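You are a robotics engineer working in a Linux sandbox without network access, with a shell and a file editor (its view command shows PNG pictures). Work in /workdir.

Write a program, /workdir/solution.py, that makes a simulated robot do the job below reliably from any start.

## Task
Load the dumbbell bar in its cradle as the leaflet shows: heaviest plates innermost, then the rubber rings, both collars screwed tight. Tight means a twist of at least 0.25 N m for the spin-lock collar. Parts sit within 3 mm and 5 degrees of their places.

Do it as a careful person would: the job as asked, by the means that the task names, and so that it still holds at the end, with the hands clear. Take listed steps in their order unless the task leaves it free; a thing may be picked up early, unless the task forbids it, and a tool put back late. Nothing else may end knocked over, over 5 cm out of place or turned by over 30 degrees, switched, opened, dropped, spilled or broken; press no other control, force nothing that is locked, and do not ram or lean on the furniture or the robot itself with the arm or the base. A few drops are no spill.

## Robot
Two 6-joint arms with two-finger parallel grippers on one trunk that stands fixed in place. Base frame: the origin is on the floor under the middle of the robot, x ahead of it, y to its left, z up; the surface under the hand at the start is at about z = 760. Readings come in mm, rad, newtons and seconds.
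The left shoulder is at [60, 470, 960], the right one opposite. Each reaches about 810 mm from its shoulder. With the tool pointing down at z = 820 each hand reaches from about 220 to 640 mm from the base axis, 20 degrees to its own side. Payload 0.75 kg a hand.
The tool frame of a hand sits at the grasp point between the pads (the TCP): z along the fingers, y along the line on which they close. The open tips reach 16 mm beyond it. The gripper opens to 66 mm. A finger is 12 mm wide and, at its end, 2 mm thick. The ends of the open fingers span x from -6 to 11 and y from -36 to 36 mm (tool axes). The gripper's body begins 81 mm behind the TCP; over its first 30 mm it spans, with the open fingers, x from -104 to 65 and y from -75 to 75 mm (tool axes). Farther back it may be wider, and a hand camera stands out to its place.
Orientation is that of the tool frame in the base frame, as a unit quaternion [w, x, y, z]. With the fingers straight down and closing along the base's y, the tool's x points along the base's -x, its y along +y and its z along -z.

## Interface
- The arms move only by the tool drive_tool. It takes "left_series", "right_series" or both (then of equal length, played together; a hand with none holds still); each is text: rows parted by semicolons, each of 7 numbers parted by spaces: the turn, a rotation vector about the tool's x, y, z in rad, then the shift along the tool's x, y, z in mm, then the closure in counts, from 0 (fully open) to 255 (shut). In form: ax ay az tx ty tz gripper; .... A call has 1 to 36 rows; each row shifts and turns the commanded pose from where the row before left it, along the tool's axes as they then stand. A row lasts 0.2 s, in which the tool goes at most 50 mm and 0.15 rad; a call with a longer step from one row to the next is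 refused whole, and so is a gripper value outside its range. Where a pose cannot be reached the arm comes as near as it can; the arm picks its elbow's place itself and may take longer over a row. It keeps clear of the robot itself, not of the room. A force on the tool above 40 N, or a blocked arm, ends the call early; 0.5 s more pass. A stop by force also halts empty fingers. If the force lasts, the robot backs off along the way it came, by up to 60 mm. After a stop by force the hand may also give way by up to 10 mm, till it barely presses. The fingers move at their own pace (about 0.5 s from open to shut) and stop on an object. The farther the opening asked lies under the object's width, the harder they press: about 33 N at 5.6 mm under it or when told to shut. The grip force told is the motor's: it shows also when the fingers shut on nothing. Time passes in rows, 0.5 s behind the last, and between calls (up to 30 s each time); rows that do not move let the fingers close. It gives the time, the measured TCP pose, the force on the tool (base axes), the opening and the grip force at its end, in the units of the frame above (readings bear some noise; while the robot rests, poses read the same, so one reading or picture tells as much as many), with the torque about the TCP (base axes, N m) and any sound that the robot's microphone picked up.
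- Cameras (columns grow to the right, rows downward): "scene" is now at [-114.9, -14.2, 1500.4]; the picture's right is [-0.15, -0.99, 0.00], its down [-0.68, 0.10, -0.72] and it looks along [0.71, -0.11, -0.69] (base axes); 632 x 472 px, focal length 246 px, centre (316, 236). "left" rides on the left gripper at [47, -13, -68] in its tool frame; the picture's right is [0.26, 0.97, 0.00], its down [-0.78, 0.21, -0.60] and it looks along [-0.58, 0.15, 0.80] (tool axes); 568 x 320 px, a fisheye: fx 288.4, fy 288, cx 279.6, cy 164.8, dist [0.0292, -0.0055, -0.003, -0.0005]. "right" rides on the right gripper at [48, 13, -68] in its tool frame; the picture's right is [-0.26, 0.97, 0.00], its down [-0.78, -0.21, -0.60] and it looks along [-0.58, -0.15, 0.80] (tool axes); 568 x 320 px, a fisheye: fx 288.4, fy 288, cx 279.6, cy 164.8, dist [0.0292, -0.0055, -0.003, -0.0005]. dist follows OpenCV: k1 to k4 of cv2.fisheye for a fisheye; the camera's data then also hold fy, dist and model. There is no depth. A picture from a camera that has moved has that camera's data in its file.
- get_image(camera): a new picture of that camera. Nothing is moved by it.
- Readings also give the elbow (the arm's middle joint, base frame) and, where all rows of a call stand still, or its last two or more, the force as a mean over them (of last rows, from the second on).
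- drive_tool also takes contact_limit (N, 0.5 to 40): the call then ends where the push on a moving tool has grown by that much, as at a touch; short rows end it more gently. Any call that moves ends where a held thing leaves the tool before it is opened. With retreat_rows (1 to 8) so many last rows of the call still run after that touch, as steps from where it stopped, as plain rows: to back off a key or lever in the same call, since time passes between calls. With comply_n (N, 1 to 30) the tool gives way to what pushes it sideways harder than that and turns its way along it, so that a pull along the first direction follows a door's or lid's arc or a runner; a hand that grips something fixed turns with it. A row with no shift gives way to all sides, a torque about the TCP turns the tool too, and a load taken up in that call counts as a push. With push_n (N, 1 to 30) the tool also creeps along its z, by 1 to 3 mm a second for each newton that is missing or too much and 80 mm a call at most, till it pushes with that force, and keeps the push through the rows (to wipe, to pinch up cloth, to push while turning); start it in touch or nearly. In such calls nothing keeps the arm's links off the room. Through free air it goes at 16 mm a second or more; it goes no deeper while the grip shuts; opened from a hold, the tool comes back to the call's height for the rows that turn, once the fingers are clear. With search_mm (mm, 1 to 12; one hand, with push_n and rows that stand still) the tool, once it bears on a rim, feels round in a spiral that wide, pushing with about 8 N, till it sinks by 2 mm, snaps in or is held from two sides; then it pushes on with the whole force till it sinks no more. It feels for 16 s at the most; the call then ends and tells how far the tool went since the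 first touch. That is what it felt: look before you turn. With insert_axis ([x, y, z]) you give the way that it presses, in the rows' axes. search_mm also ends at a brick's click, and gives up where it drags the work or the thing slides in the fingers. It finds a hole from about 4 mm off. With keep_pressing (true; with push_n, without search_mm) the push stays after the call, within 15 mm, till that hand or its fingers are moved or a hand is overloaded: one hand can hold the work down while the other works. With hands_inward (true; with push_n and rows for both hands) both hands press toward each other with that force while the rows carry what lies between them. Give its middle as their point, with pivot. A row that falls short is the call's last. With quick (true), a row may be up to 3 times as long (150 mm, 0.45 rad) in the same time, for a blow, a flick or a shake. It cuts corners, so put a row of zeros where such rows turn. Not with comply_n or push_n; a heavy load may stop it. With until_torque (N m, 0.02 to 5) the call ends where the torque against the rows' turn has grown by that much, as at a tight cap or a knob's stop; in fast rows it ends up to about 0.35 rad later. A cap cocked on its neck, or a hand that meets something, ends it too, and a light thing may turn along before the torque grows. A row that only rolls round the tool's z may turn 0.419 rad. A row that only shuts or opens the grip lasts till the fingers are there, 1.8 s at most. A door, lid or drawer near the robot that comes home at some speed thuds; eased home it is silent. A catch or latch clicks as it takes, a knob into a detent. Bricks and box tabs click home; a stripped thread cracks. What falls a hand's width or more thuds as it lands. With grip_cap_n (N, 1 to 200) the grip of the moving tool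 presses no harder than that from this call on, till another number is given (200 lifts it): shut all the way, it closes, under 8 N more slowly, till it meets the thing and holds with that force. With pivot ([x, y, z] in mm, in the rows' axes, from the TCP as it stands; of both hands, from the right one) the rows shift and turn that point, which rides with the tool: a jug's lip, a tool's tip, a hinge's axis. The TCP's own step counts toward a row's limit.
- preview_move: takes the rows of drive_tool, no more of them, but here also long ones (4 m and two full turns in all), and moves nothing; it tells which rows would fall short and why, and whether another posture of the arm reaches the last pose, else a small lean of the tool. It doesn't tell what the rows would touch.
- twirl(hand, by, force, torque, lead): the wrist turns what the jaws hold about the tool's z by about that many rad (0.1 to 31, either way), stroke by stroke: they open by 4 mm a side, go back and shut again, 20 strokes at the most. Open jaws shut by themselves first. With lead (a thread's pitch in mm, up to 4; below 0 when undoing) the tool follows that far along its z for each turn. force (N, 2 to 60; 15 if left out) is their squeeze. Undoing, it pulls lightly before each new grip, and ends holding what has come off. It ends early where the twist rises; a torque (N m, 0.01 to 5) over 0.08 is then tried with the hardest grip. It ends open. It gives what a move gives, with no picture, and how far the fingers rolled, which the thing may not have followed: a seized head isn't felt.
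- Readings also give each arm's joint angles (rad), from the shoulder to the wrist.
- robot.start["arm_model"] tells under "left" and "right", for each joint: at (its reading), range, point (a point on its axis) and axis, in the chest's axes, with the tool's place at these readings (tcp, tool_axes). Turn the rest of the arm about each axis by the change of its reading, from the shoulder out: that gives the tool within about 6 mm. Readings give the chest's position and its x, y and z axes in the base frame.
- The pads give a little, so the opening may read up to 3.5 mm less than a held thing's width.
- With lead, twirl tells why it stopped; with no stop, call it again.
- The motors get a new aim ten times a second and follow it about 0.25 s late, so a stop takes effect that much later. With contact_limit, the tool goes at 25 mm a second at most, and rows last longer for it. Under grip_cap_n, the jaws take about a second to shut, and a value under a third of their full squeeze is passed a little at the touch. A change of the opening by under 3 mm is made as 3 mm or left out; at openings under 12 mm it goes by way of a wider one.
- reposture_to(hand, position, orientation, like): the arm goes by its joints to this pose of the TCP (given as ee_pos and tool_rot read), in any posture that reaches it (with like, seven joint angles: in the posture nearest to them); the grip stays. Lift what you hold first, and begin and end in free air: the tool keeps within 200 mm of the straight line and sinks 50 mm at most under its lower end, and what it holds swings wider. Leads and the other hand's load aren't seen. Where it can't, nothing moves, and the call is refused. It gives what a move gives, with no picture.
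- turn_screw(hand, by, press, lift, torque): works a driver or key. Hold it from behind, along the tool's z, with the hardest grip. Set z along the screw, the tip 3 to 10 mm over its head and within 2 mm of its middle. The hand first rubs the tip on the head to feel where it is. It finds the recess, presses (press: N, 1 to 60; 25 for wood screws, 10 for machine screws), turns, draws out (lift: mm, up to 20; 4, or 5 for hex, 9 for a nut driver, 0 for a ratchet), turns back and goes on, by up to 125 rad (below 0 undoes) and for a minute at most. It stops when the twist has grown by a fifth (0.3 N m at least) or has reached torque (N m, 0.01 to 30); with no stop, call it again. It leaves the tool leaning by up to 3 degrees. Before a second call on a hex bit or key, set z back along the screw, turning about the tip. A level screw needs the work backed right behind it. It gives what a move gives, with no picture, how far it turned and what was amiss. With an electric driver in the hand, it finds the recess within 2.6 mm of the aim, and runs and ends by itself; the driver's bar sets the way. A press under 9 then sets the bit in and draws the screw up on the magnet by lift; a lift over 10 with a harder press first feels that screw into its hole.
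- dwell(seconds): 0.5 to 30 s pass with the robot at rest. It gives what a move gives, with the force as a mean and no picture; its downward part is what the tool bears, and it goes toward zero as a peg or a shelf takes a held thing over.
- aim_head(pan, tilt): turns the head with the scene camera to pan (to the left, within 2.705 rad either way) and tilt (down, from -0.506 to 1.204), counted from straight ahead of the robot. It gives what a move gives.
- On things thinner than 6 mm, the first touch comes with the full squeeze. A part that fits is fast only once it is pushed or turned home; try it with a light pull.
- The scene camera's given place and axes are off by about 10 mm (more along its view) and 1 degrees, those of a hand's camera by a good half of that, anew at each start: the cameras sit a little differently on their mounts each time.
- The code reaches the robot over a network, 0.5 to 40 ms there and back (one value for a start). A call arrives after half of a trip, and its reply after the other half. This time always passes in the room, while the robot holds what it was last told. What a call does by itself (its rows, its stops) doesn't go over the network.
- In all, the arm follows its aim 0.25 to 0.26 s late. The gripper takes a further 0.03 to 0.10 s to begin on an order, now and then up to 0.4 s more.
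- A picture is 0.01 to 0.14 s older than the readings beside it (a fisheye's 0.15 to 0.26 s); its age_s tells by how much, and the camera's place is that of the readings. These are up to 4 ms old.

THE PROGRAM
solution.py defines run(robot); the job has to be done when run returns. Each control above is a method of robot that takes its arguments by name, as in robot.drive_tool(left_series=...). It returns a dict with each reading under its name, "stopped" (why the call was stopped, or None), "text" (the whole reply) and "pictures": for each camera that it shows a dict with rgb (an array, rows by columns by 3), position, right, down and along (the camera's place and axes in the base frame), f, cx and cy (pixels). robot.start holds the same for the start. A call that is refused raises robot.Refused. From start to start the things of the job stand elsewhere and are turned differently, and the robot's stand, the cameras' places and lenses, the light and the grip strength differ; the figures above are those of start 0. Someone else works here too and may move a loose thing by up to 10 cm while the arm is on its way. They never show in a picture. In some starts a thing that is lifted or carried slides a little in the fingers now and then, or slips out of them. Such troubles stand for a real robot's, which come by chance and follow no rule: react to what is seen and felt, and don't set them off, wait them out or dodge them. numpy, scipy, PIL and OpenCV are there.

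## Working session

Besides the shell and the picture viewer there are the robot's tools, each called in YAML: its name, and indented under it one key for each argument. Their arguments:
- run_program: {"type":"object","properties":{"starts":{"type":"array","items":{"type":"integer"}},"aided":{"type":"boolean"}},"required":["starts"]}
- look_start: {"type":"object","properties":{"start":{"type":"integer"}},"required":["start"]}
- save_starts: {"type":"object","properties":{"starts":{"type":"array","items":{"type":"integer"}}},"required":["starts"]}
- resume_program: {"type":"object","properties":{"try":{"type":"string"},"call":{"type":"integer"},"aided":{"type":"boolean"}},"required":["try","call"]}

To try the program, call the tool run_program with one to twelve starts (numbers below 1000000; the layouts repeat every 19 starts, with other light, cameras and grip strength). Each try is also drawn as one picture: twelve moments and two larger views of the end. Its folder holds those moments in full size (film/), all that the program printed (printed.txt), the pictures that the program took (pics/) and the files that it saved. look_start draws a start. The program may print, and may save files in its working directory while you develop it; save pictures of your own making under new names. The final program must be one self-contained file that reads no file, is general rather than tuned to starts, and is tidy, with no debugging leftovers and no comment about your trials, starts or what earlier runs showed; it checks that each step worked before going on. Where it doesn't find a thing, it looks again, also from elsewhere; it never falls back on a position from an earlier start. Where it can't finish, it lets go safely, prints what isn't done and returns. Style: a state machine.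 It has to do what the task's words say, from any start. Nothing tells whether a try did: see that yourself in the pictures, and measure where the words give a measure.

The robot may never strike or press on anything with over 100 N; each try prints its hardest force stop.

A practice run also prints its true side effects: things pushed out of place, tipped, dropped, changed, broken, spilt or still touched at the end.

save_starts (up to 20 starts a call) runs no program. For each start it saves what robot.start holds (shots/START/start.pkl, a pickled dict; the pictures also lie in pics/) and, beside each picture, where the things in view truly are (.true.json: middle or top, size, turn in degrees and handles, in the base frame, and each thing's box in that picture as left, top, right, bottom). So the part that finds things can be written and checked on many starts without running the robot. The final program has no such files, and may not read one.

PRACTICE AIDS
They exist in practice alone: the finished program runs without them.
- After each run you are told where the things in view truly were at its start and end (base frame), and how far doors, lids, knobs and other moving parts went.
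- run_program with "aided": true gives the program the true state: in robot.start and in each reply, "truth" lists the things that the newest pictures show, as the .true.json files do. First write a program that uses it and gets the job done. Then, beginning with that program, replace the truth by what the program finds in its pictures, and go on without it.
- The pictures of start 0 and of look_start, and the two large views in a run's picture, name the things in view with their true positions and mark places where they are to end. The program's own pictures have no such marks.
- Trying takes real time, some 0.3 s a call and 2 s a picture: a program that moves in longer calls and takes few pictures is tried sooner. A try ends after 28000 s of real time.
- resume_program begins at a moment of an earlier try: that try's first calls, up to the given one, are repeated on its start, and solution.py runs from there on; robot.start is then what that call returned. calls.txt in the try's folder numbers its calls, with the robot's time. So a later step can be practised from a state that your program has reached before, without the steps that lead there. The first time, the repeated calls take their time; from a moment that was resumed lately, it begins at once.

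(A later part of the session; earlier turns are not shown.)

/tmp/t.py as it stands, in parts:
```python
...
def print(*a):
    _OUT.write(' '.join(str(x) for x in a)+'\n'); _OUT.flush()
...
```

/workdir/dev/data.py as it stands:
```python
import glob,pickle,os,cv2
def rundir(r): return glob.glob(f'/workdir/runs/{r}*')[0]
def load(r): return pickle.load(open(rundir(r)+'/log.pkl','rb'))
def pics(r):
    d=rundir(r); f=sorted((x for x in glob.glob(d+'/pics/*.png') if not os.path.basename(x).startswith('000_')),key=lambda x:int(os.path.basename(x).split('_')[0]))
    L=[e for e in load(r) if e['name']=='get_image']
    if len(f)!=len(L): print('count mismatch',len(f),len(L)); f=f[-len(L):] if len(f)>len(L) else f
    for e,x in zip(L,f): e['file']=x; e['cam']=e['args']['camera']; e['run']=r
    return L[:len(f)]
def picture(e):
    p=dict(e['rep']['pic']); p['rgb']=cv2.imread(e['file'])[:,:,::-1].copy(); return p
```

```bash
cd /workdir; cat dev/p3a_fit.py; cat dev/p3b_eyes.py; cat dev/vz.py; cat dev/x4.py
```

```text
# ---------------------------------------------------------------- fitting outlines to pictures

HUES = {"red": (357, 10, 0.45), "blue": (222, 18, 0.4), "yellow": (46, 7, 0.7), "green": (140, 22, 0.35)}
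SAMPLE = 0.5              # pixels between the samples along an outline's normal


def ramp(values, low, high):
    return np.clip((values - low) / (high - low), 0, 1)


class View:
    """A picture with its camera."""

    def __init__(self, picture):
        self.rgb = np.asarray(picture["rgb"], np.float32)
        self.origin = np.array(picture["position"], float)
        self.axes = Rotation.from_matrix([picture[key] for key in ("right", "down", "along")]).as_matrix()
        self.focal = np.array([picture["f"], picture.get("fy", picture["f"])])
        self.centre = np.array([picture["cx"], picture["cy"]]) - 0.5
        self.lens = np.array(picture["dist"], float) if picture.get("model") == "fisheye" else None
        self.blocked = np.zeros(self.rgb.shape[:2], np.uint8)
        hue, saturation, value = cv2.split(cv2.cvtColor(cv2.GaussianBlur(self.rgb, (0, 0), 0.7), cv2.COLOR_RGB2HSV))
        value /= np.percentile(value, 85)
        self.likeness = {"black": ramp(-value, -0.5, -0.25) * ramp(-saturation * value, -0.14, -0.07)}
        for colour, (middle, width, least) in HUES.items():
            self.likeness[colour] = (ramp(-np.abs((hue - middle + 180) % 360 - 180), -1.6 * width, -width)
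                                     * ramp(saturation, least - 0.15, least) * ramp(saturation * value, 0.03, 0.08))

    def project(self, points):
        local = (points - self.origin) @ self.axes.T
        if self.lens is None:
            return self.centre + self.focal * local[..., :2] / np.maximum(local[..., 2:], 1.0)
        radius = np.linalg.norm(local[..., :2], axis=-1, keepdims=True) + 1e-9
        angle = np.arctan2(radius, local[..., 2:])
        bent = angle * np.polyval([*self.lens[::-1], 1.0], np.minimum(angle, 1.4) ** 2)
        return self.centre + self.focal * local[..., :2] * bent / radius

    def block(self, solid):
        """Leave out the part of the picture that this solid covers."""
        self.blocked |= solid.cover(self, self.project(solid.points(solid.outline(self))))

    def shows(self, pixels):
        within = ((pixels >= 2) & (pixels < np.array(self.rgb.shape[1::-1]) - 3)).all(axis=-1)
        return within & (self.sample(self.blocked, pixels.reshape(len(pixels), -1, 2)) == 0).reshape(within.shape)

    @staticmethod
    def sample(image, pixels):
        return cv2.remap(image, pixels.astype(np.float32), None, cv2.INTER_LINEAR, borderMode=cv2.BORDER_REPLICATE)


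@dataclass
class Solid:
    """A convex solid, given by its corners. It hides what is listed after it, but for a window."""
    corners: np.ndarray
    look: str = None          # a colour, "metal" or "thread"; None if its outline is not to be fitted
    window: np.ndarray = None
    half = 0.0

    def outline(self, view):
        """Its outline as blends of neighbouring corners, evenly spaced in the picture."""
        rays = self.corners - view.origin
        rays /= np.linalg.norm(rays, axis=1, keepdims=True)
        flat = rays @ turn_onto(UP, unit(rays.mean(axis=0)))
        flat = (flat[:, :2] / np.maximum(flat[:, 2:], 0.05)).astype(np.float32)
        hull = cv2.convexHull(flat, returnPoints=False)[:, 0]
        after = np.roll(hull, -1)
        ends = np.r_[0, np.cumsum(np.linalg.norm(rays[hull] - rays[after], axis=1))] * view.focal[0]
        marks = np.linspace(0, ends[-1], max(int(ends[-1] / 4), 32), endpoint=False)
        index = np.searchsorted(ends, marks, side="right") - 1
        return hull[index], after[index], ((marks - ends[index]) / np.diff(ends)[index])[:, None]

    def points(self, outline):
        first, second, share = outline
        return self.corners[first] * (1 - share) + self.corners[second] * share

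    def cover(self, view, pixels):
        mask = np.zeros(view.rgb.shape[:2], np.uint8)
        cv2.fillPoly(mask, [np.clip(pixels, -2000, 2000).round().astype(np.int32)], 255)
        if self.window is not None:
            cv2.fillPoly(mask, [view.project(self.window).round().astype(np.int32)], 0)
        return cv2.dilate(mask, np.ones((5, 5), np.uint8))


@dataclass
class Curve:
    """A line on a surface: any "metal" edge, or the middle of a bright "rib" that reaches `half` to either side."""
    corners: np.ndarray
    look: str = "metal"
    half: np.ndarray = 0.0

    def outline(self, view):
        return slice(None)

    def points(self, outline):
        return self.corners

    def cover(self, view, pixels):
        return np.uint8(0)


def evidence_along(view, look, pixels, normals, offsets, half):
    """For each outline pixel and each offset along its outward normal: how well the picture fits there, 0 to 1."""
    spots = pixels[:, None] + normals[:, None] * offsets[:, None]
    tangents = normals[:, None, ::-1] * [1, -1]

    def strips(places):
        sides = np.linspace(-8, 8, 11) if look == "thread" else (-1.5, 0, 1.5)
        return np.log(np.array([view.sample(view.rgb, places + tangents * side) for side in sides]) + 25)

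    def gradient(places):
        return gaussian_filter1d(strips(places).mean(axis=0), 0.8 / SAMPLE, axis=1, order=1) / SAMPLE

    if look == "rib":
        rise, fall = (np.maximum(side * gradient(spots - side * (normals * half)[:, None]), 0) for side in (1, -1))
        slope = np.sqrt((rise * fall).sum(axis=2))
    else:
        slope = np.linalg.norm(gradient(spots), axis=2)
    crest = slope * np.exp(-30 * (1 - slope / (maximum_filter1d(slope, 5, axis=1) + 1e-6)))
    evidence = crest / (crest + G['sat']) * ramp(slope, 0.01, 0.03) * view.shows(spots)
    if look == "thread":
        inside = ramp(np.abs(np.diff(strips(spots).mean(axis=3), axis=0)).mean(axis=0), 0.02, 0.06)
    elif look in view.likeness:
        inside = view.sample(view.likeness[look], spots)
    else:
        return evidence * (slope / (maximum_filter1d(slope, 17, axis=1) + 1e-6)) ** G['rel']
    drop = correlate1d(inside, np.r_[np.ones(6), np.zeros(7), -np.ones(6)] / 6, axis=1, mode="nearest")
    return evidence * (0.2 + 0.8 * ramp(drop, 0.05, 0.5)) * ramp(drop, -0.4, -0.1)


def trace(view, build, values, spread, reach):
    """For each visible outline pixel: how far it moves per unit of each spread, its evidence, and its look."""
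    nudged = [build(values + 0.01 * row) for row in np.diag(spread)]
    offsets = np.arange(-reach, reach + SAMPLE / 2, SAMPLE)
    hidden = np.zeros(view.rgb.shape[:2], np.uint8)
    slopes, evidence, looks = [np.zeros((0, len(values)))], [np.zeros((0, len(offsets)))], []
    for number, shape in enumerate(build(values)):
        outline = shape.outline(view)
        pixels = view.project(shape.points(outline))
        seen = view.shows(pixels) & (view.sample(hidden, pixels[None])[0] == 0)
        if shape.look and seen.any():
            normals = np.gradient(pixels, axis=0)[:, ::-1] * [1, -1]
            normals /= np.linalg.norm(normals, axis=1, keepdims=True) + 1e-9
            moved = np.array([view.project(other[number].points(outline)) - pixels for other in nudged])
            slopes.append((moved * normals).sum(axis=2).T[seen] * 100)
            half = np.linalg.norm(view.project(shape.points(outline) + shape.half) - pixels, axis=1, keepdims=True)
            evidence.append(evidence_along(view, shape.look, pixels[seen], normals[seen], offsets, half[seen]))
            looks += [shape.look] * seen.sum()
            if DEBUG is not None: DEBUG.append(pixels[seen])
        hidden |= shape.cover(view, pixels)
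    return np.vstack(slopes), np.vstack(evidence), np.array(looks)


@dataclass
class Fit:
    values: np.ndarray
    doubt: np.ndarray         # standard deviation of each value
    hits: np.ndarray          # per visible outline pixel: whether the picture bears it out
    looks: np.ndarray

    def support(self, *looks):
        """The share of the visible outline (of these looks) that the picture bears out."""
        hits = self.hits[np.isin(self.looks, looks)] if looks else self.hits
        return hits.sum() / (len(hits) + 3)


def fit_outlines(view, build, spread):
    """The values, each within about its spread of zero, at which the shapes build(values) best fit the picture.

    A swarm of guesses is scattered, ranked and pulled onto the nearest edges, at ever finer blurs.
    """
    spread = np.asarray(spread, float)
    state, identity, dice = np.zeros(len(spread)), np.eye(len(spread)), np.random.default_rng(0)
    for reach, blurs in ((48, (7, 5, 3.5, 2.5, 1.7, 1.2)), (16, (2.5, 1.7, 1.2, 1.0, 0.8)), (6, (1.0, 0.8))):
        if DEBUG is not None: DEBUG.clear()
        slopes, evidence, looks = trace(view, build, state * spread, spread, reach)
        if len(looks) < 12:
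            return Fit(state * spread, spread, np.zeros(len(looks), bool), looks)
        rows, offsets = np.arange(len(looks)), np.arange(evidence.shape[1]) * SAMPLE - reach

        def look_up(table, steps):
            columns = np.rint((steps @ slopes.T + reach) / SAMPLE).astype(np.int32)
            return table[rows, np.clip(columns, 0, len(offsets) - 1)]

        def merit(mass, steps):
            return 0.25 * look_up(np.log1p(mass / 0.03), steps).sum(axis=1) - 0.5 * ((state + steps) ** 2).sum(axis=1)

        steps = np.zeros((1, len(spread)))
        for blur in blurs:
            mass, moment = (gaussian_filter1d(table, blur / SAMPLE, axis=1, mode="constant") * blur
                            for table in (evidence, evidence * offsets))
            room = np.linalg.inv(identity + slopes.T @ slopes / len(looks) / (2.2 * blur) ** 2)
            scatter = dice.standard_normal((2000, len(spread))) @ np.linalg.cholesky(room).T
            guesses = steps[dice.integers(len(steps), size=len(scatter))] + scatter
            steps = np.vstack([steps, guesses[np.argsort(-merit(mass, guesses))[:100]]])
            for _ in range(4):
                near = look_up(mass, steps)
                weights = near / (near + 0.03) * 0.25 / blur ** 2
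                stiffness = (weights[:, None, :] * slopes.T) @ slopes + identity
                pull = (weights * look_up(moment, steps) / (near + 1e-6)) @ slopes - state
                steps = np.linalg.solve(stiffness, pull[..., None])[..., 0]
            order = np.argsort(-merit(mass, steps))
            cells = np.rint(steps[order] @ np.linalg.cholesky(np.linalg.inv(room)) * 2)
            order = order[np.sort(np.unique(cells, axis=0, return_index=True)[1])[:12]]
            steps, stiffness = steps[order], stiffness[order]
        global SCORE; SCORE = merit(mass, steps)[0]
        state, hits = state + steps[0], look_up(mass, steps)[0] > 0.04
    return Fit(state * spread, np.sqrt(np.diag(np.linalg.inv(stiffness[0]))) * spread, hits, looks)

# ---------------------------------------------------------------- how the things look

G = dict(sat=0.08, rel=1.0, r0=6.35, rw=1.45, hole=13.5, ch=1.2, rib=6.34, gr=11.5, tr=12.0, bore=13.0, face=11.0, spot=6.5, fl=8.0, hr=14.0, lobe=2.3, sr=25.2, sz=4.0, dr=0.0, dt=0.0, end=0.0, tch=1.5, hand=-1, sag=0.8)
RIB_PITCH = 6.34
ROUND = np.linspace(0, 2 * np.pi, 48, endpoint=False)


def square_axes(axis):
    """A level direction and an upward one, both square to the axis."""
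    level = unit(np.cross(axis, UP))
    return level, np.cross(level, axis)


def circle(centre, axis, radius, angles=ROUND):
    level, upward = square_axes(axis)
    return centre + (radius * np.cos(angles))[:, None] * level + (radius * np.sin(angles))[:, None] * upward


def drum(centre, axis, radius, thickness, bevel):
    half = thickness / 2
    profile = ((-half, radius - bevel), (bevel - half, radius), (half - bevel, radius), (half, radius - bevel))
    return np.vstack([circle(centre + axis * along, axis, size) for along, size in profile])


def displaced(centre, axis, values):
    """A centre and an axis after a shift (first three values) and a tilt (next two)."""
    level, upward = square_axes(axis)
    return centre + values[:3], unit(axis + values[3] * level + values[4] * upward)


def finger_corners(width, side):
    """The tapering end of a finger, in the tool frame."""
    sections = ((16, (-1.8, 7.8), (0, 2)), (-25, (-17, 15.6), (4.3, 21.4)))
    return np.array([(x, side * (width / 2 + y), z) for z, xs, ys in sections for x in xs for y in ys])


def finger_root(width, side):
    sections = ((-14, (-13, 14), (2.5, 17)), (-30, (-20, 19), (3, 36)), (-60, (-25, 22), (3, 48)))
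    return np.array([(x, side * (width / 2 + y), z) for z, xs, ys in sections for x in xs for y in ys])


def part_shapes(view, kind, centre, axis, roll=0.0):
    """The shapes of a part; its axis points away from the bar's middle."""
    if kind is not COLLAR:
        face = centre + axis * np.sign((view.origin - centre) @ axis) * (kind.thickness + G['dt']) / 2
        nearest, sweep = facing(view, centre, axis, kind.radius)
        arc = np.linspace(-1, 1, 30) * sweep
        return [Curve(circle(face, axis, G['hole'], ROUND[::2])),
                Curve(circle(face, axis, kind.radius - G['ch'], nearest + arc), "metal" if sweep > 0.5 else None),
                Solid(drum(centre, axis, kind.radius + G['dr'], kind.thickness + G['dt'], G['ch']), kind.look)]
    angles = np.linspace(0, 2 * np.pi, 72, endpoint=False)
    lobes = G['sr'] - G['lobe'] * np.cos(6 * (angles - roll))
    near, far = (circle(centre + axis * along, axis, G['bore']) for along in (10, -10))
    star = np.vstack([circle(centre + axis * along, axis, lobes, angles) for along in (0, 8)])
    return [Curve(near), Curve(circle(centre + axis * G['sz'], axis, lobes, angles)), Solid(star, window=near),
            Curve(far), Solid(star, window=far)]


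def facing(view, centre, axis, radius):
    """The angle round an axis that faces the camera, and how far to either side a cylinder's mantle shows."""
    level, upward = square_axes(axis)
    toward = view.origin - centre
    return np.arctan2(toward @ upward, toward @ level), np.arccos(min(radius / norm(across(toward, axis)), 1))


def bar_shapes(view, tip, axis, loaded, girth):
    """The shapes of one end of the bar with its load (kind -> distance), nearest first."""
    def at(distance):
        return tip + axis * (distance - BAR_HALF)

    def rod(inner, outer, radius, look=None):
        return Solid(drum(at((inner + outer) / 2), axis, radius, outer - inner, 1.0), look)

    free = max([FLANGE] + [distance + kind.thickness / 2 for kind, distance in loaded.items()])
    here = BAR_HALF + (view.origin - tip) @ axis
    front, sweep = facing(view, tip, axis, BAR_RADIUS)
    end_on = (here - BAR_HALF) / norm(view.origin - tip)
    thread = [Curve(circle(tip, axis, G['face'], front + np.linspace(-1, 1, 36) * (1.5 + 1.55 * ramp(end_on, 0, 0.1)))),
              Curve(circle(tip, axis, G['spot'], ROUND[::2]), "metal" if end_on > 0.4 else None)]
    if end_on < 0.8:
        for distance in BAR_HALF - RIB_PITCH * np.arange(1, 11):
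            rib = circle(at(distance), axis, BAR_RADIUS, front + np.linspace(-0.7, 0.7, 11) * sweep)
            thread.append(Curve(rib, "rib" if distance > free + 2 else None, axis * 1.45))
        for side in (1, -1):
            flank = circle(ORIGIN, axis, 12.0 + girth, np.array([front + side * sweep]))
            thread.append(Curve(flank + np.linspace(at(free + 4), at(BAR_HALF - 4), 30)[::side * G['hand']], "thread"))
    pieces = [((free + BAR_HALF) / 2, thread + [rod(free, BAR_HALF, BAR_RADIUS)]),
              (FLANGE - 4, [rod(FLANGE - 8, FLANGE, 21.5, "metal")])]
    pieces += [(distance, part_shapes(view, kind, at(distance) - UP * (0 if kind is COLLAR else G['sag']), axis)) for kind, distance in loaded.items()]
    return [shape for _, shapes in sorted(pieces, key=lambda piece: abs(piece[0] - here)) for shape in shapes]
import sys,os; sys.path.insert(0,'/workdir/dev')
from data import *
from scipy.ndimage import gaussian_filter1d, maximum_filter1d, correlate1d
DEBUG=[]
def log(*a): pass
for f in ('p0_head','p1_motion','p2_things','p3a_fit','p3b_eyes'):
    if os.path.exists(f'/workdir/dev/{f}.py'): exec(compile(open(f'/workdir/dev/{f}.py').read(),f+'.py','exec'))
np.set_printoptions(precision=1,suppress=True,linewidth=220)
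def tool_pose(read,h): return np.array(read[h+'_ee_pos']), Rotation.from_quat(np.roll(read[h+'_tool_rot'],-1)).as_matrix()
def overlay(view,pts,text='',sc=1.0,flip=True,crop=None):
    im=cv2.resize(view.rgb[:,:,::-1].astype(np.uint8),None,fx=sc,fy=sc,interpolation=cv2.INTER_CUBIC if sc>=1 else cv2.INTER_AREA)
    for P in pts:
        for p in (P+0.5)*sc-0.5:
            x,y=int(round(p[0])),int(round(p[1]))
            if 0<=x<im.shape[1] and 0<=y<im.shape[0]: im[y,x]=(255,0,255); im[y,max(x-1,0)]=(255,255,0)
    if flip: im=im[::-1,::-1].copy()
    if crop: im=im[int(crop[1]*sc):int(crop[3]*sc),int(crop[0]*sc):int(crop[2]*sc)].copy()
    cv2.putText(im,text,(3,12),0,0.4,(0,255,255),1); return im
def sheet(ims,cols,name='a'):
    ims=list(ims)
    while len(ims)%cols: ims.append(np.zeros_like(ims[0]))
    cv2.imwrite(f'/workdir/view/{name}.png',np.vstack([np.hstack(ims[i:i+cols]) for i in range(0,len(ims),cols)]))
_P,CAL=pickle.load(open('/workdir/dev/fing.pkl','rb'))
KIND={k.name:k for k in ORDER}
def startno(r): return int(rundir(r).split('start')[1])
def hview(e):
    v=View(picture(e)); h=e['cam']; p,R=tool_pose(e['rep']['read'],h); w=e['rep']['read'][h+'_grip_width']; c=CAL[(startno(e['run']),h)]
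    Rot=rotation(R@c[3:]); v.axes=v.axes@Rot; v.origin=v.origin-Rot.T@R@c[:3]; v.p,v.R,v.w=p,R,w
    v.fingers=[Solid(p+f(w,s)@R.T) for s in (1,-1) for f in (finger_corners,finger_root)]
    for s in v.fingers: v.block(s)
    return v
def tkind(e):
    for k in ORDER:
        if e['tag'].endswith(' '+k.name): return k
def truth_part(e,k,p):
    name={RING:'rubber ring',COLLAR:'spin-lock collar'}.get(k,'change plate')
    c=[t for t in e['rep']['truth'] if t['name']==name and abs(t['size'][0]-2*k.radius)<2]
    return np.array(min(c,key=lambda t:norm(t['centre']-p))['centre']) if c else None
def truth_bar(e):
    b=[t for t in e['rep']['truth'] if t['name']=='dumbbell bar']
    if not b: return None
    b=b[0]; a=np.radians(b['yaw']); u=np.array([np.cos(a),np.sin(a),0]); u*=np.sign(u[1])*(1 if e['cam']=='left' else -1)
    B=np.array(b['centre']); loaded={}
    for k in ORDER:
        c=truth_part(e,k,B+u*110)
        if c is not None and norm(across(c-B,u))<4 and 0<(c-B)@u<150: loaded[k]=(c-B)@u
    return B+u*BAR_HALF,u,loaded
RUNS=['012','014_start0','014_start2','014_start11','014_start13']
def select(rx,runs=RUNS):
    import re
    return [e for r in runs for e in pics(r) if e['cam']!='scene' and re.search(rx,e['cam']+' '+e['tag'])]
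from vz import *
import sys
def held_fit(v,k,spot,side,sp=3):
    p,R=v.p,v.R
    def pose(x): return p+R@(spot+x[:3]), R@unit([x[3],side,x[4]])
    near=[Solid(p+f(v.w,-side)@R.T) for f in (finger_corners,finger_root)]
    def b(x):
        sh=part_shapes(v,k,*pose(x)); return near[:1]+sh if 0 else sh
    keep=v.blocked; v.blocked=keep*0; f=fit_outlines(v,b,[sp,.5,sp,.012,.012]); v.blocked=keep; return f,*pose(f.values)
def bar_fit(v,tip,u,loaded,front,sp=5,ls=0.7):
    for s in front: v.block(s)
    def b(x):
        t,a=displaced(tip,u,x); return bar_shapes(v,t,a,{k:d+s for (k,d),s in zip(loaded.items(),x[6:])},x[5])
    f=fit_outlines(v,b,[sp,sp,sp,.04,.04,.3]+[ls]*len(loaded))
    return f,*displaced(tip,u,f.values)
if __name__=='__main__':
  ims=[]
  for e in select(' aim.*(plate|ring)',['014_start2','014_start11','014_start0']):
    v=hview(e); k=tkind(e); side=1 if e['cam']=='left' else -1; c=truth_part(e,k,v.p); tip,u,loaded=truth_bar(e); loaded.pop(k,None)
    f,C,N=held_fit(v,k,np.array(k.spot,float),side); P=np.vstack(DEBUG)
    g,T,A=bar_fit(v,tip,u,loaded,v.fingers+[Solid(drum(C,N,k.radius,k.thickness,1))]); Q=np.vstack(DEBUG)
    l,w=square_axes(A); l0,w0=square_axes(u)
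    err=np.array([(C-T)@l-(c-tip)@l0,(C-T)@A-(c-tip)@u,(C-T)@w-(c-tip)@w0]); err[0]*=side
    print(e['run'][9:],e['cam'][0],f"{k.look:6s} err",err,'held',v.R.T@(C-v.p),f.values[3:]*57,f'{f.support():.2f}','bar',g.values[:6]*[1,1,1,57,57,1],g.values[6:],' '.join(f'{g.support(l):.2f}' for l in('thread','rib','metal','red')))
    if e['run']=='014_start2' and e['tag'].startswith('aimed'):
        P=np.vstack([P,Q]); hits=np.r_[f.hits,g.hits]; im=overlay(v,[P[hits]],e['tag'],sc=1.3,flip=False)
        for p in P[~hits]: cv2.circle(im,tuple(((p+.5)*1.3-.5).round().astype(int)),0,(255,255,255),-1)
        im=im[::-1,::-1]; ims.append(im[60:,280:] if side>0 else im[60:,:458])
  sheet(ims[:6]+ims[-3:],3)
```

```bash
cd /workdir; cat dev/ex1.py; cat dev/x2.py; cat dev/data.py
```

```text
def stk(job):
    T = job.cell.robot.truth; b = [t for t in T if t['name'] == 'dumbbell bar'][0]; c = [t for t in T if t['name'] == 'loading cradle']
    return f"bar {b['centre']} y{b['yaw']} t{b['tilt']} cr {c and c[0]['yaw']} " + ' '.join(f"{int(t['size'][0])}:{t['centre'][1]-b['centre'][1]:.0f}/{t['yaw']:.0f}" for t in sorted(T, key=lambda t: t['centre'][1]) if t['name'] in ('change plate', 'rubber ring', 'spin-lock collar'))
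def tighten(self):
    for end in self.ends:
        self.end = end; arm = end.arm; done = 0
        first = 0.0 if end.side < 0 else -2 * STROKE
        for stroke in range(12):
            self.eyes.T = self.cell.robot.truth
            place = end.point(end.loaded[COLLAR] + 11)
            end.loaded[COLLAR] = d = end.distance(self.eyes.nearest(COLLAR, place))
            level = fork_grip(end.axis, 90)
            arm.move(place, level @ rotation([0, 0, first]), within=1.0)
            if stroke == 0: self.eyes.snap(arm.name, 'first')
            arm.jaws(0)
            q = arm.q
            sense = np.sign(arm.chain.forward(q)[2][3:, 5] @ -end.axis)
            way = np.zeros(6); way[5] = sense
            n = 1 if d > 132.5 else 8
            stop = False
            for i in range(1, n + 1):
                try: arm.send([q + arm.lead(q, way) + way * 2 * STROKE * i / n], until_torque=0.5)
                except Trouble as t: log('   ', t); stop = True
                now = arm.q; e6 = (arm.aim - now)[5] * 1000 * sense
                log(f'   s{stroke}.{i} w={arm.width} turned={np.degrees(now[5] - q[5]):.1f} e6={e6:.1f} M={arm.reading("moment")[1]} F={arm.reading("ft_force")}', stk(self), [l for l in self.cell.reply['text'].split('\n') if 'sound' in l or 'heard' in l])
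                if stop or e6 > 45: stop = True; break
            arm.relax()
            arm.jaws(66)
            self.eyes.snap(arm.name, f'stroke {stroke}')
            b = [t for t in self.cell.robot.truth if t['name'] == 'dumbbell bar'][0]
            if stop or abs(b['tilt'] - getattr(self, 'tilt0', 0)) > 40: self.tilt0 = b['tilt']; break
        self.state = 'x'
    return None
Job.tighten = tighten
from vz import *
import time
items=[]
for st in range(19):
    s=pickle.load(open(f'/workdir/shots/{st}/start.pkl','rb'))
    for h in('left','right'): items.append(((st,h),View(s['pictures'][h]),*tool_pose(s,h),s[h+'_grip_width']))
for r in ('014_start0','014_start2','014_start11','014_start13'):
    for e in [e for e in pics(r) if e['tag'].startswith('jaws')]:
        h=e['cam']; items.append(((int(r.split('start')[1]),h),View(picture(e)),*tool_pose(e['rep']['read'],h),e['rep']['read'][h+'_grip_width']))
def fingers(v,p,R,w,P,c):
    a,b,cc,a2,b2,c2,i2,i1=P
    out=[]
    for side in(1,-1):
        pts=p+np.array([(x,side*(w/2+y),z) for z,xs,ys in ((16,(a,b),(i1,cc)),(-25,(a2,b2),(i2,c2))) for x in xs for y in ys])@R.T
        out.append(Shape((pts-v.origin)@rotation(R@c[3:]).T+v.origin+R@c[:3],'black',hides=False))
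    return out
P=np.array([-6,6,2,-12,16,18,0.,0.]); sp=np.array([3,3,3,.008,.008,.008]); sP=np.array([3,3,1,5,5,5,2,.5]); P0=P.copy()
keys=sorted({i[0] for i in items}); C={k:np.zeros(6) for k in keys}
for it in range(6):
    if it<2:
        for k,v,p,R,w in items:
            if w>60:
                f=fit_outlines(v,lambda c:fingers(v,p,R,w,P,c),sp); C[k]=f.values
    n=8+6*len(keys); A=[];B=[];stat=[]
    for k,v,p,R,w in items:
        reach=5 if it<4 else 3
        sl,ev,ow=trace(v,lambda x:fingers(v,p,R,w,x[:8],x[8:]),np.r_[P,C[k]],np.r_[sP,sp],reach)
        off=np.arange(ev.shape[1])*STEP-reach; m=ev.sum(1); ok=ev.max(1)>0.4; d=(ev@off/(m+1e-9))[ok]
        wt=1/np.sqrt(1+(d/(1.5 if it<3 else .5))**2)
        a=np.zeros((ok.sum(),n)); a[:,:8]=sl[ok,:8]; j=8+6*keys.index(k); a[:,j:j+6]=sl[ok,8:]
        A.append(a*wt[:,None]); B.append(d*wt); stat.append((ok.sum(),np.median(np.abs(d)) if ok.any() else 9))
    A=np.vstack(A);B=np.concatenate(B); cur=np.r_[(P-P0)/sP,np.concatenate([C[k]/sp for k in keys])]
    x=np.linalg.solve(A.T@A+np.eye(n),A.T@B-cur); P=P+x[:8]*sP
    for i,k in enumerate(keys): C[k]=C[k]+x[8+6*i:14+6*i]*sp
    print(it,np.round(P,2).tolist(),np.mean(stat,0).round(2).tolist())
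CC=np.array([C[k] for k in keys])*[1,1,1,57,57,57]
for s in (0,1): print(CC[s::2].mean(0),CC[s::2].std(0))
for k in keys:
    if k[0] in(0,2,11,13): print(k,C[k]*[1,1,1,57,57,57])
print([s[0] for s in stat]); print([round(s[1],1) for s in stat])
pickle.dump((P,C),open('fing.pkl','wb'))
ims=[]
for k,v,p,R,w in items[:6]+items[-3:]:
    ims.append(overlay(v,[v.project(s.points(s.outline(v))) for s in fingers(v,p,R,w,P,C[k])],str(k),sc=0.85))
sheet(ims,3)
import glob,pickle,os,cv2
def rundir(r): return glob.glob(f'/workdir/runs/{r}*')[0]
def load(r): return pickle.load(open(rundir(r)+'/log.pkl','rb'))
def pics(r):
    d=rundir(r); f=sorted((x for x in glob.glob(d+'/pics/*.png') if not os.path.basename(x).startswith('000_')),key=lambda x:int(os.path.basename(x).split('_')[0]))
    L=[e for e in load(r) if e['name']=='get_image']
    if len(f)!=len(L): print('count mismatch',len(f),len(L)); f=f[-len(L):] if len(f)>len(L) else f
    for e,x in zip(L,f): e['file']=x; e['cam']=e['args']['camera']; e['run']=r
    return L[:len(f)]
def picture(e):
    p=dict(e['rep']['pic']); p['rgb']=cv2.imread(e['file'])[:,:,::-1].copy(); return p
```

```bash
cd /workdir; cat dev/sheet.py; python3 - <<'E'
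import sys; sys.path.insert(0,'dev')
from data import *
for r in ['014_start2']:
    print([ (i,e['cam'][0],e['tag']) for i,e in enumerate(pics(r))])
E
ls runs; ls shots/0 shots/0/pics; cat layouts.txt | head -40
```

```text
#!/usr/bin/env python3
"""sheet.py RUN regex cols scale [first last (call numbers)] -> view/a.png ; regex on 'cam tag'"""
import sys,cv2,numpy as np,re
sys.path.insert(0,'/workdir/dev')
from data import pics
run,rx,cols,sc=sys.argv[1],sys.argv[2],int(sys.argv[3]),float(sys.argv[4])
a,b=(int(sys.argv[5]),int(sys.argv[6])) if len(sys.argv)>5 else (0,1e9)
ims=[]
for r in run.split(','):
  for e in pics(r):
    if not(a<=e['n']<=b and re.search(rx,e['cam']+' '+e['tag'])): continue
    im=cv2.imread(e['file'])
    im=im[::-1,::-1].copy() if e['cam']!='scene' else im[60:380,32:600].copy()
    im=cv2.resize(im,None,fx=sc,fy=sc,interpolation=cv2.INTER_CUBIC if sc>1 else cv2.INTER_AREA)
    cv2.putText(im,f"{r} {e['n']} {e['cam'][0]} {e['tag']}",(4,14),0,0.45,(0,255,255),1); ims.append(im)
print(len(ims))
while len(ims)%cols: ims.append(np.zeros_like(ims[0]))
cv2.imwrite('/workdir/view/a.png',np.vstack([np.hstack(ims[i:i+cols]) for i in range(0,len(ims),cols)]))
[(0, 'l', 'jaws 15'), (1, 'l', 'jaws 40'), (2, 'l', 'jaws 66'), (3, 'r', 'jaws 15'), (4, 'r', 'jaws 40'), (5, 'r', 'jaws 66'), (6, 's', 'survey'), (7, 'l', 'find 1 kg plate'), (8, 'l', 'above 1 kg plate'), (9, 'l', 'around 1 kg plate'), (10, 'l', 'lifted 1 kg plate'), (11, 'l', 'aim 1 kg plate'), (12, 'l', 'aim 1 kg plate'), (13, 'l', 'aimed 1 kg plate'), (14, 'l', 'threaded 1 kg plate'), (15, 'l', 'released 1 kg plate'), (16, 'l', 'fork 1 kg plate'), (17, 'l', 'pushed 1 kg plate'), (18, 'l', 'check 1 kg plate'), (19, 'r', 'find 1 kg plate'), (20, 'r', 'above 1 kg plate'), (21, 'r', 'around 1 kg plate'),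 (22, 'r', 'lifted 1 kg plate'), (23, 'r', 'aim 1 kg plate'), (24, 'r', 'aim 1 kg plate'), (25, 'r', 'aimed 1 kg plate'), (26, 'r', 'threaded 1 kg plate'), (27, 'r', 'released 1 kg plate'), (28, 'r', 'fork 1 kg plate'), (29, 'r', 'pushed 1 kg plate'), (30, 'r', 'check 1 kg plate'), (31, 's', 'parked'), (32, 'l', 'find 0.75 kg plate'), (33, 'l', 'above 0.75 kg plate'), (34, 'l', 'around 0.75 kg plate'), (35, 'l', 'lifted 0.75 kg plate'), (36, 'l', 'aim 0.75 kg plate'), (37, 'l', 'aim 0.75 kg plate'), (38, 'l', 'aimed 0.75 kg plate'), (39, 'l', 'threaded 0.75 kg plate'), (40, 'l', 'released 0.75 kg plate'), (41, 'l', 'fork 0.75 kg plate'), (42, 'l', 'pushed 0.75 kg plate'), (43, 'l', 'check 0.75 kg plate'), (44, 'r', 'find 0.75 kg plate'), (45, 'r', 'above 0.75 kg plate'), (46, 'r', 'around 0.75 kg plate'), (47, 'r', 'lifted 0.75 kg plate'), (48, 'r', 'aim 0.75 kg plate'), (49, 'r', 'aim 0.75 kg plate'), (50, 'r', 'aimed 0.75 kg plate'), (51, 'r', 'threaded 0.75 kg plate'), (52, 'r', 'released 0.75 kg plate'), (53, 'r', 'fork 0.75 kg plate'), (54, 'r', 'pushed 0.75 kg plate'), (55, 'r', 'check 0.75 kg plate'), (56, 's', 'parked'), (57, 'l', 'find 0.5 kg plate'), (58, 'l', 'above 0.5 kg plate'), (59, 'l', 'around 0.5 kg plate'), (60, 'l', 'lifted 0.5 kg plate'), (61, 'l', 'aim 0.5 kg plate'), (62, 'l', 'aim 0.5 kg plate'), (63, 'l', 'aimed 0.5 kg plate'), (64, 'l', 'threaded 0.5 kg plate'), (65, 'l', 'released 0.5 kg plate'), (66, 'l', 'fork 0.5 kg plate'), (67, 'l', 'pushed 0.5 kg plate'), (68, 'l', 'check 0.5 kg plate'), (69, 'r', 'find 0.5 kg plate'), (70, 'r', 'above 0.5 kg plate'), (71, 'r', 'around 0.5 kg plate'), (72, 'r', 'lifted 0.5 kg plate'), (73, 'r', 'aim 0.5 kg plate'), (74, 'r', 'aim 0.5 kg plate'), (75, 'r', 'aimed 0.5 kg plate'), (76, 'r', 'threaded 0.5 kg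 plate'), (77, 'r', 'released 0.5 kg plate'), (78, 'r', 'fork 0.5 kg plate'), (79, 'r', 'pushed 0.5 kg plate'), (80, 'r', 'check 0.5 kg plate'), (81, 's', 'parked'), (82, 'l', 'find 0.25 kg plate'), (83, 'l', 'above 0.25 kg plate'), (84, 'l', 'around 0.25 kg plate'), (85, 'l', 'lifted 0.25 kg plate'), (86, 'l', 'aim 0.25 kg plate'), (87, 'l', 'aim 0.25 kg plate'), (88, 'l', 'aimed 0.25 kg plate'), (89, 'l', 'threaded 0.25 kg plate'), (90, 'l', 'released 0.25 kg plate'), (91, 'l', 'fork 0.25 kg plate'), (92, 'l', 'pushed 0.25 kg plate'), (93, 'l', 'check 0.25 kg plate'), (94, 'r', 'find 0.25 kg plate'), (95, 'r', 'above 0.25 kg plate'), (96, 'r', 'around 0.25 kg plate'), (97, 'r', 'lifted 0.25 kg plate'), (98, 'r', 'aim 0.25 kg plate'), (99, 'r', 'aim 0.25 kg plate'), (100, 'r', 'aimed 0.25 kg plate'), (101, 'r', 'threaded 0.25 kg plate'), (102, 'r', 'released 0.25 kg plate'), (103, 'r', 'fork 0.25 kg plate'), (104, 'r', 'pushed 0.25 kg plate'), (105, 'r', 'check 0.25 kg plate'), (106, 's', 'parked'), (107, 'l', 'find rubber ring'), (108, 'l', 'above rubber ring'), (109, 'l', 'around rubber ring'), (110, 'l', 'lifted rubber ring'), (111, 'l', 'aim rubber ring'), (112, 'l', 'aim rubber ring'), (113, 'l', 'aimed rubber ring'), (114, 'l', 'threaded rubber ring'), (115, 'l', 'released rubber ring'), (116, 'l', 'fork rubber ring'), (117, 'l', 'pushed rubber ring'), (118, 'l', 'check rubber ring'), (119, 'r', 'find rubber ring'), (120, 'r', 'above rubber ring'), (121, 'r', 'around rubber ring'), (122, 'r', 'lifted rubber ring'), (123, 'r', 'aim rubber ring'), (124, 'r', 'aim rubber ring'), (125, 'r', 'aimed rubber ring'), (126, 'r', 'threaded rubber ring'), (127, 'r', 'released rubber ring'), (128, 'r', 'fork rubber ring'), (129, 'r', 'pushed rubber ring'), (130, 'r', 'check rubber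 ring'), (131, 's', 'parked'), (132, 'l', 'find collar'), (133, 'l', 'above collar'), (134, 'l', 'around collar'), (135, 'l', 'lifted collar'), (136, 'l', 'aim collar'), (137, 'l', 'aim collar'), (138, 'l', 'aimed collar'), (139, 'l', 'threaded collar'), (140, 'l', 'released collar'), (141, 'r', 'find collar'), (142, 'r', 'above collar'), (143, 'r', 'around collar'), (144, 'r', 'lifted collar'), (145, 'r', 'aim collar'), (146, 'r', 'aim collar'), (147, 'r', 'aimed collar'), (148, 'r', 'threaded collar'), (149, 'r', 'released collar'), (150, 's', 'parked'), (151, 'l', 'end0'), (152, 'l', 'end1'), (153, 'l', 'end2'), (154, 'l', 'stroke 0'), (155, 'l', 'stroke 3'), (156, 'l', 'stroke 6'), (157, 'l', 'stroke 9'), (158, 'l', 'stroke 12'), (159, 'l', 'stroke 15'), (160, 'r', 'end0'), (161, 'r', 'end1'), (162, 'r', 'end2'), (163, 'r', 'stroke 0'), (164, 'r', 'stroke 3'), (165, 'r', 'stroke 6'), (166, 'r', 'stroke 9'), (167, 'r', 'stroke 12'), (168, 'r', 'stroke 15')]
002_start1
003_start0
004_start0
005_start0
006_start0
007_start0
008_start0
009_start0
010_start11
011_start0
012_start0
013_start0
014_start0
014_start11
014_start13
014_start2
015_start0
016_start2
shots/0:
pics
start.pkl

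shots/0/pics:
000_left.json
000_left.png
000_left.true.json
000_right.json
000_right.png
000_right.true.json
000_scene.json
000_scene.png
000_scene.true.json
== 0 L [309.9, 170.0, 1119.7] R [329.9, -124.9, 1054.3] [-0.152, 0.763] [-114.9  -14.2 1500.4] 245.5 288.4
    change plate [348.0, 327.0, 815.0] [93.0, 93.0, 10.0] 88.0 90
    spin-lock co [348.0, 281.0, 796.0] [55.0, 51.0, 20.0] -89.0 90
    change plate [348.0, 235.0, 833.0] [128.0, 128.0, 10.0] 87.0 90
    rubber ring  [349.0, 189.0, 794.0] [49.0, 49.0, 5.0] 88.0 90
    change plate [349.0, 143.0, 803.0] [68.0, 68.0, 10.0] 88.0 90
    change plate [349.0, 97.0, 825.0] [113.0, 113.0, 10.0] 87.0 90
    change plate [355.0, -65.0, 825.0] [113.0, 113.0, 10.0] 172.0 90
    rubber ring  [355.0, -111.0, 794.0] [49.0, 49.0, 5.0] 172.0 90
    change plate [355.0, -157.0, 803.0] [68.0, 68.0, 10.0] 172.0 90
    change plate [355.0, -203.0, 833.0] [128.0, 128.0, 10.0] 170.0 90
    spin-lock co [355.0, -249.0, 796.0] [55.0, 51.0, 20.0] -91.0 90
    change plate [355.0, -295.0, 815.0] [93.0, 93.0, 10.0] 172.0 90
    plate holder [352.0, 212.0, 797.0] [290.0, 141.0, 75.0] -90.0 0
    plate holder [358.0, -180.0, 797.0] [290.0, 141.0, 75.0] -90.0 0
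    dumbbell bar [525.0, 20.0, 850.0] [296.0, 43.0, 43.0] -90.0 0
    loading crad [525.0, 20.0, 812.0] [132.0, 160.0, 104.0] -90.0 0
== 1 L [343.1, 238.0, 1090.5] R [279.8, -68.8, 1054.2] [-0.068, 1.038] [-132.4   -5.1 1477. ] 248.7 288.4
    change plate [300.0, 384.0, 815.0] [93.0, 93.0, 10.0] 86.0 90
    spin-lock co [298.0, 338.0, 796.0] [55.0, 51.0, 20.0] -92.0 90
    change plate [296.0, 292.0, 833.0] [128.0, 128.0, 10.0] 86.0 90
    rubber ring  [294.0, 246.0, 794.0] [49.0, 49.0, 5.0] 86.0 90
    change plate [293.0, 200.0, 803.0] [68.0, 68.0, 10.0] 86.0 90
    change plate [291.0, 154.0, 825.0] [113.0, 113.0, 10.0] 86.0 90
    change plate [305.0, -15.0, 825.0] [113.0, 113.0, 10.0] 172.0 90
    rubber ring  [305.0, -61.0, 794.0] [49.0, 49.0, 5.0] 172.0 90
    change plate [305.0, -107.0, 803.0] [68.0, 68.0, 10.0] 172.0 90
    change plate [305.0, -153.0, 833.0] [128.0, 128.0, 10.0] 170.0 90
    spin-lock co [305.0, -199.0, 796.0] [55.0, 51.0, 20.0] -91.0 90
    change plate [305.0, -245.0, 815.0] [93.0, 93.0, 10.0] 172.0 90
    plate holder [298.0, 269.0, 797.0] [290.0, 141.0, 75.0] -92.0 0
    plate holder [308.0, -130.0, 797.0] [290.0, 141.0, 75.0] -90.0 0
    dumbbell bar [475.0, 70.0, 850.0] [296.0, 43.0, 43.0] -90.0 0
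    loading crad [475.0, 70.0, 812.0] [132.0, 160.0, 104.0] -90.0 0
== 2 L [321.1, 147.7, 1054.7] R [327.2, -132.1, 1054.7] [-0.183, 0.82] [-118.5  -16.3 1495.3] 245.0 288.4
    change plate [340.0, 330.0, 815.0] [93.0, 93.0, 10.0] 89.0 90
    spin-lock co [343.0, 284.0, 796.0] [55.0, 51.0, 20.0] -85.0 90
    change plate [346.0, 238.0, 833.0] [128.0, 128.0, 10.0] 89.0 90
    rubber ring  [348.0, 192.0, 794.0] [49.0, 49.0, 5.0] 89.0 90
    change plate [351.0, 146.0, 803.0] [68.0, 68.0, 10.0] 89.0 90
```

```bash
cd /workdir; python3 - <<'E'
import sys; sys.path.insert(0,'dev')
from data import *
import numpy as np
ims=[]
for r in ['014_start0','014_start2','014_start11','014_start13']:
    e=[e for e in pics(r) if e['tag']=='survey'][0]
    ims.append(cv2.resize(cv2.imread(e['file'])[100:400,110:530],None,fx=2,fy=2,interpolation=cv2.INTER_CUBIC))
cv2.imwrite('view/a.png',np.vstack([np.hstack(ims[:2]),np.hstack(ims[2:])]))
E
```

```text
(no output)
```

View /workdir/view/a.png

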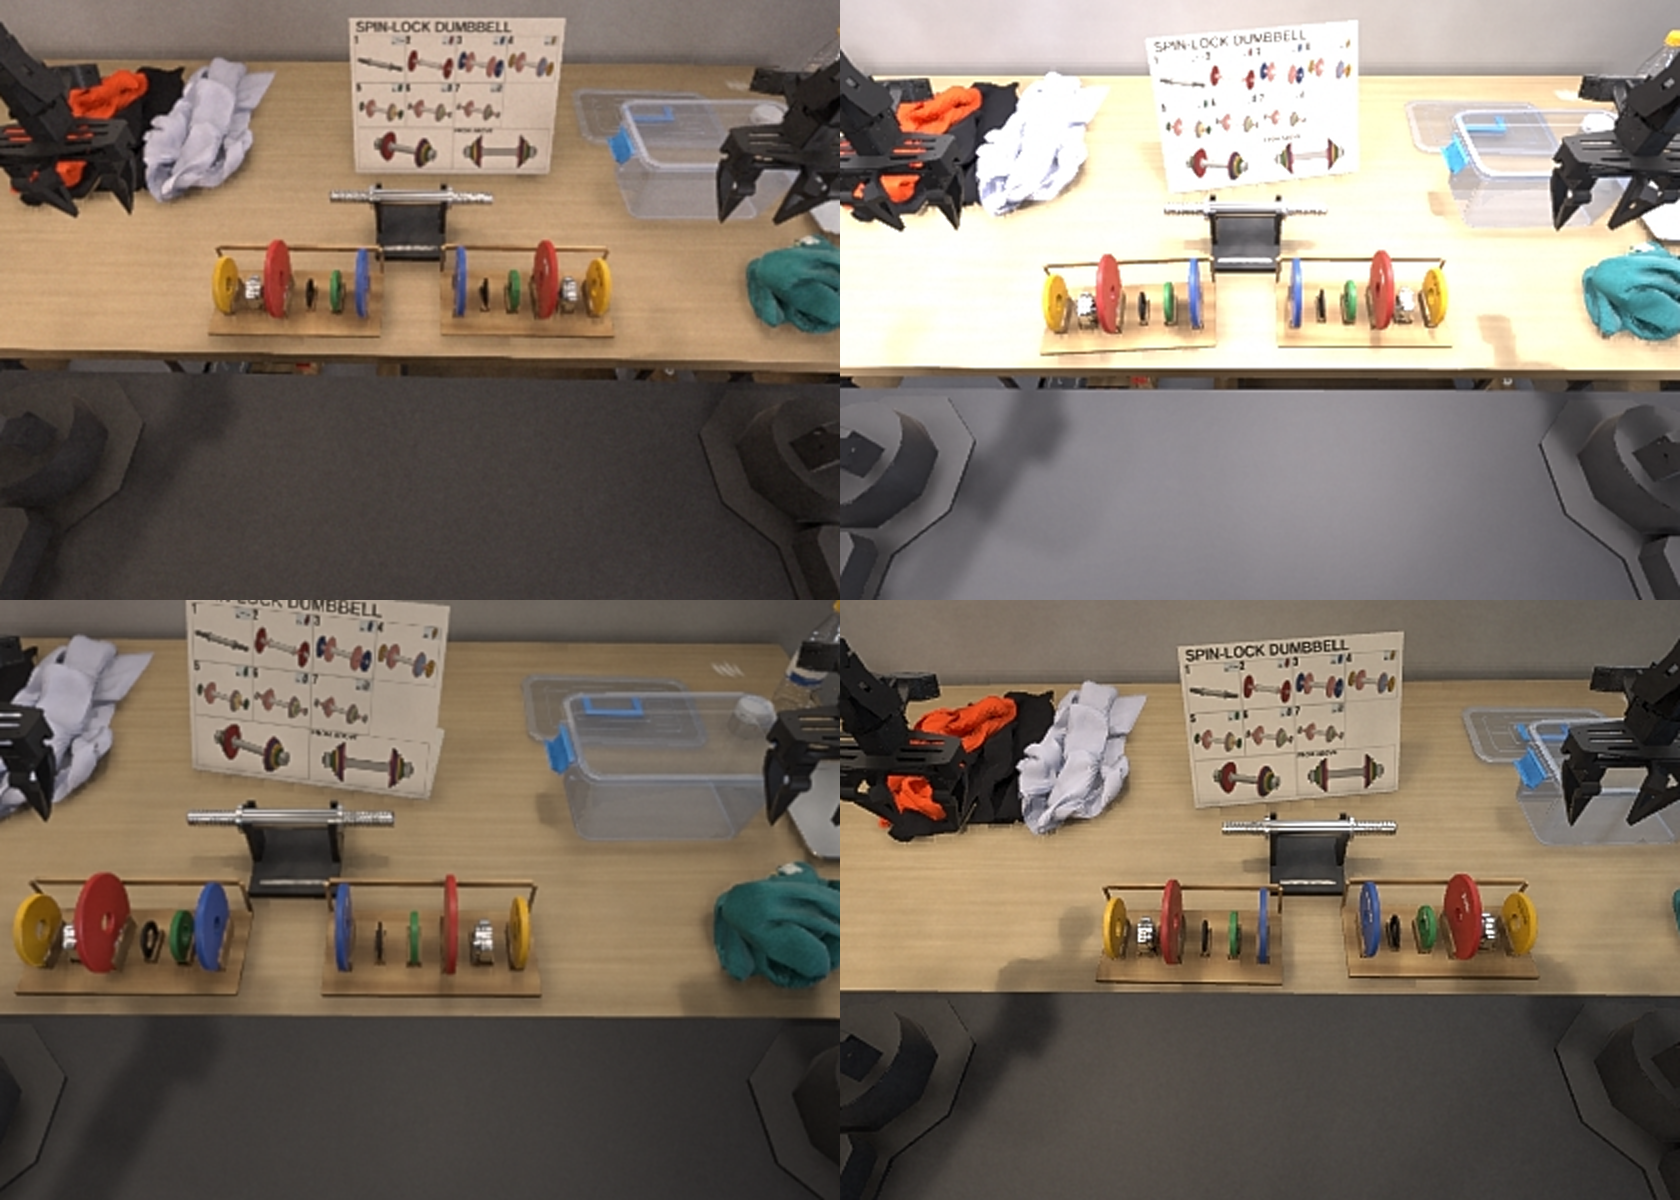

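```bash
cd /workdir; python3 dev/sheet.py 014_start2 'left .*(0.75 kg|collar|end[012]|stroke 15)' 4 0.8
```

```text
25
```

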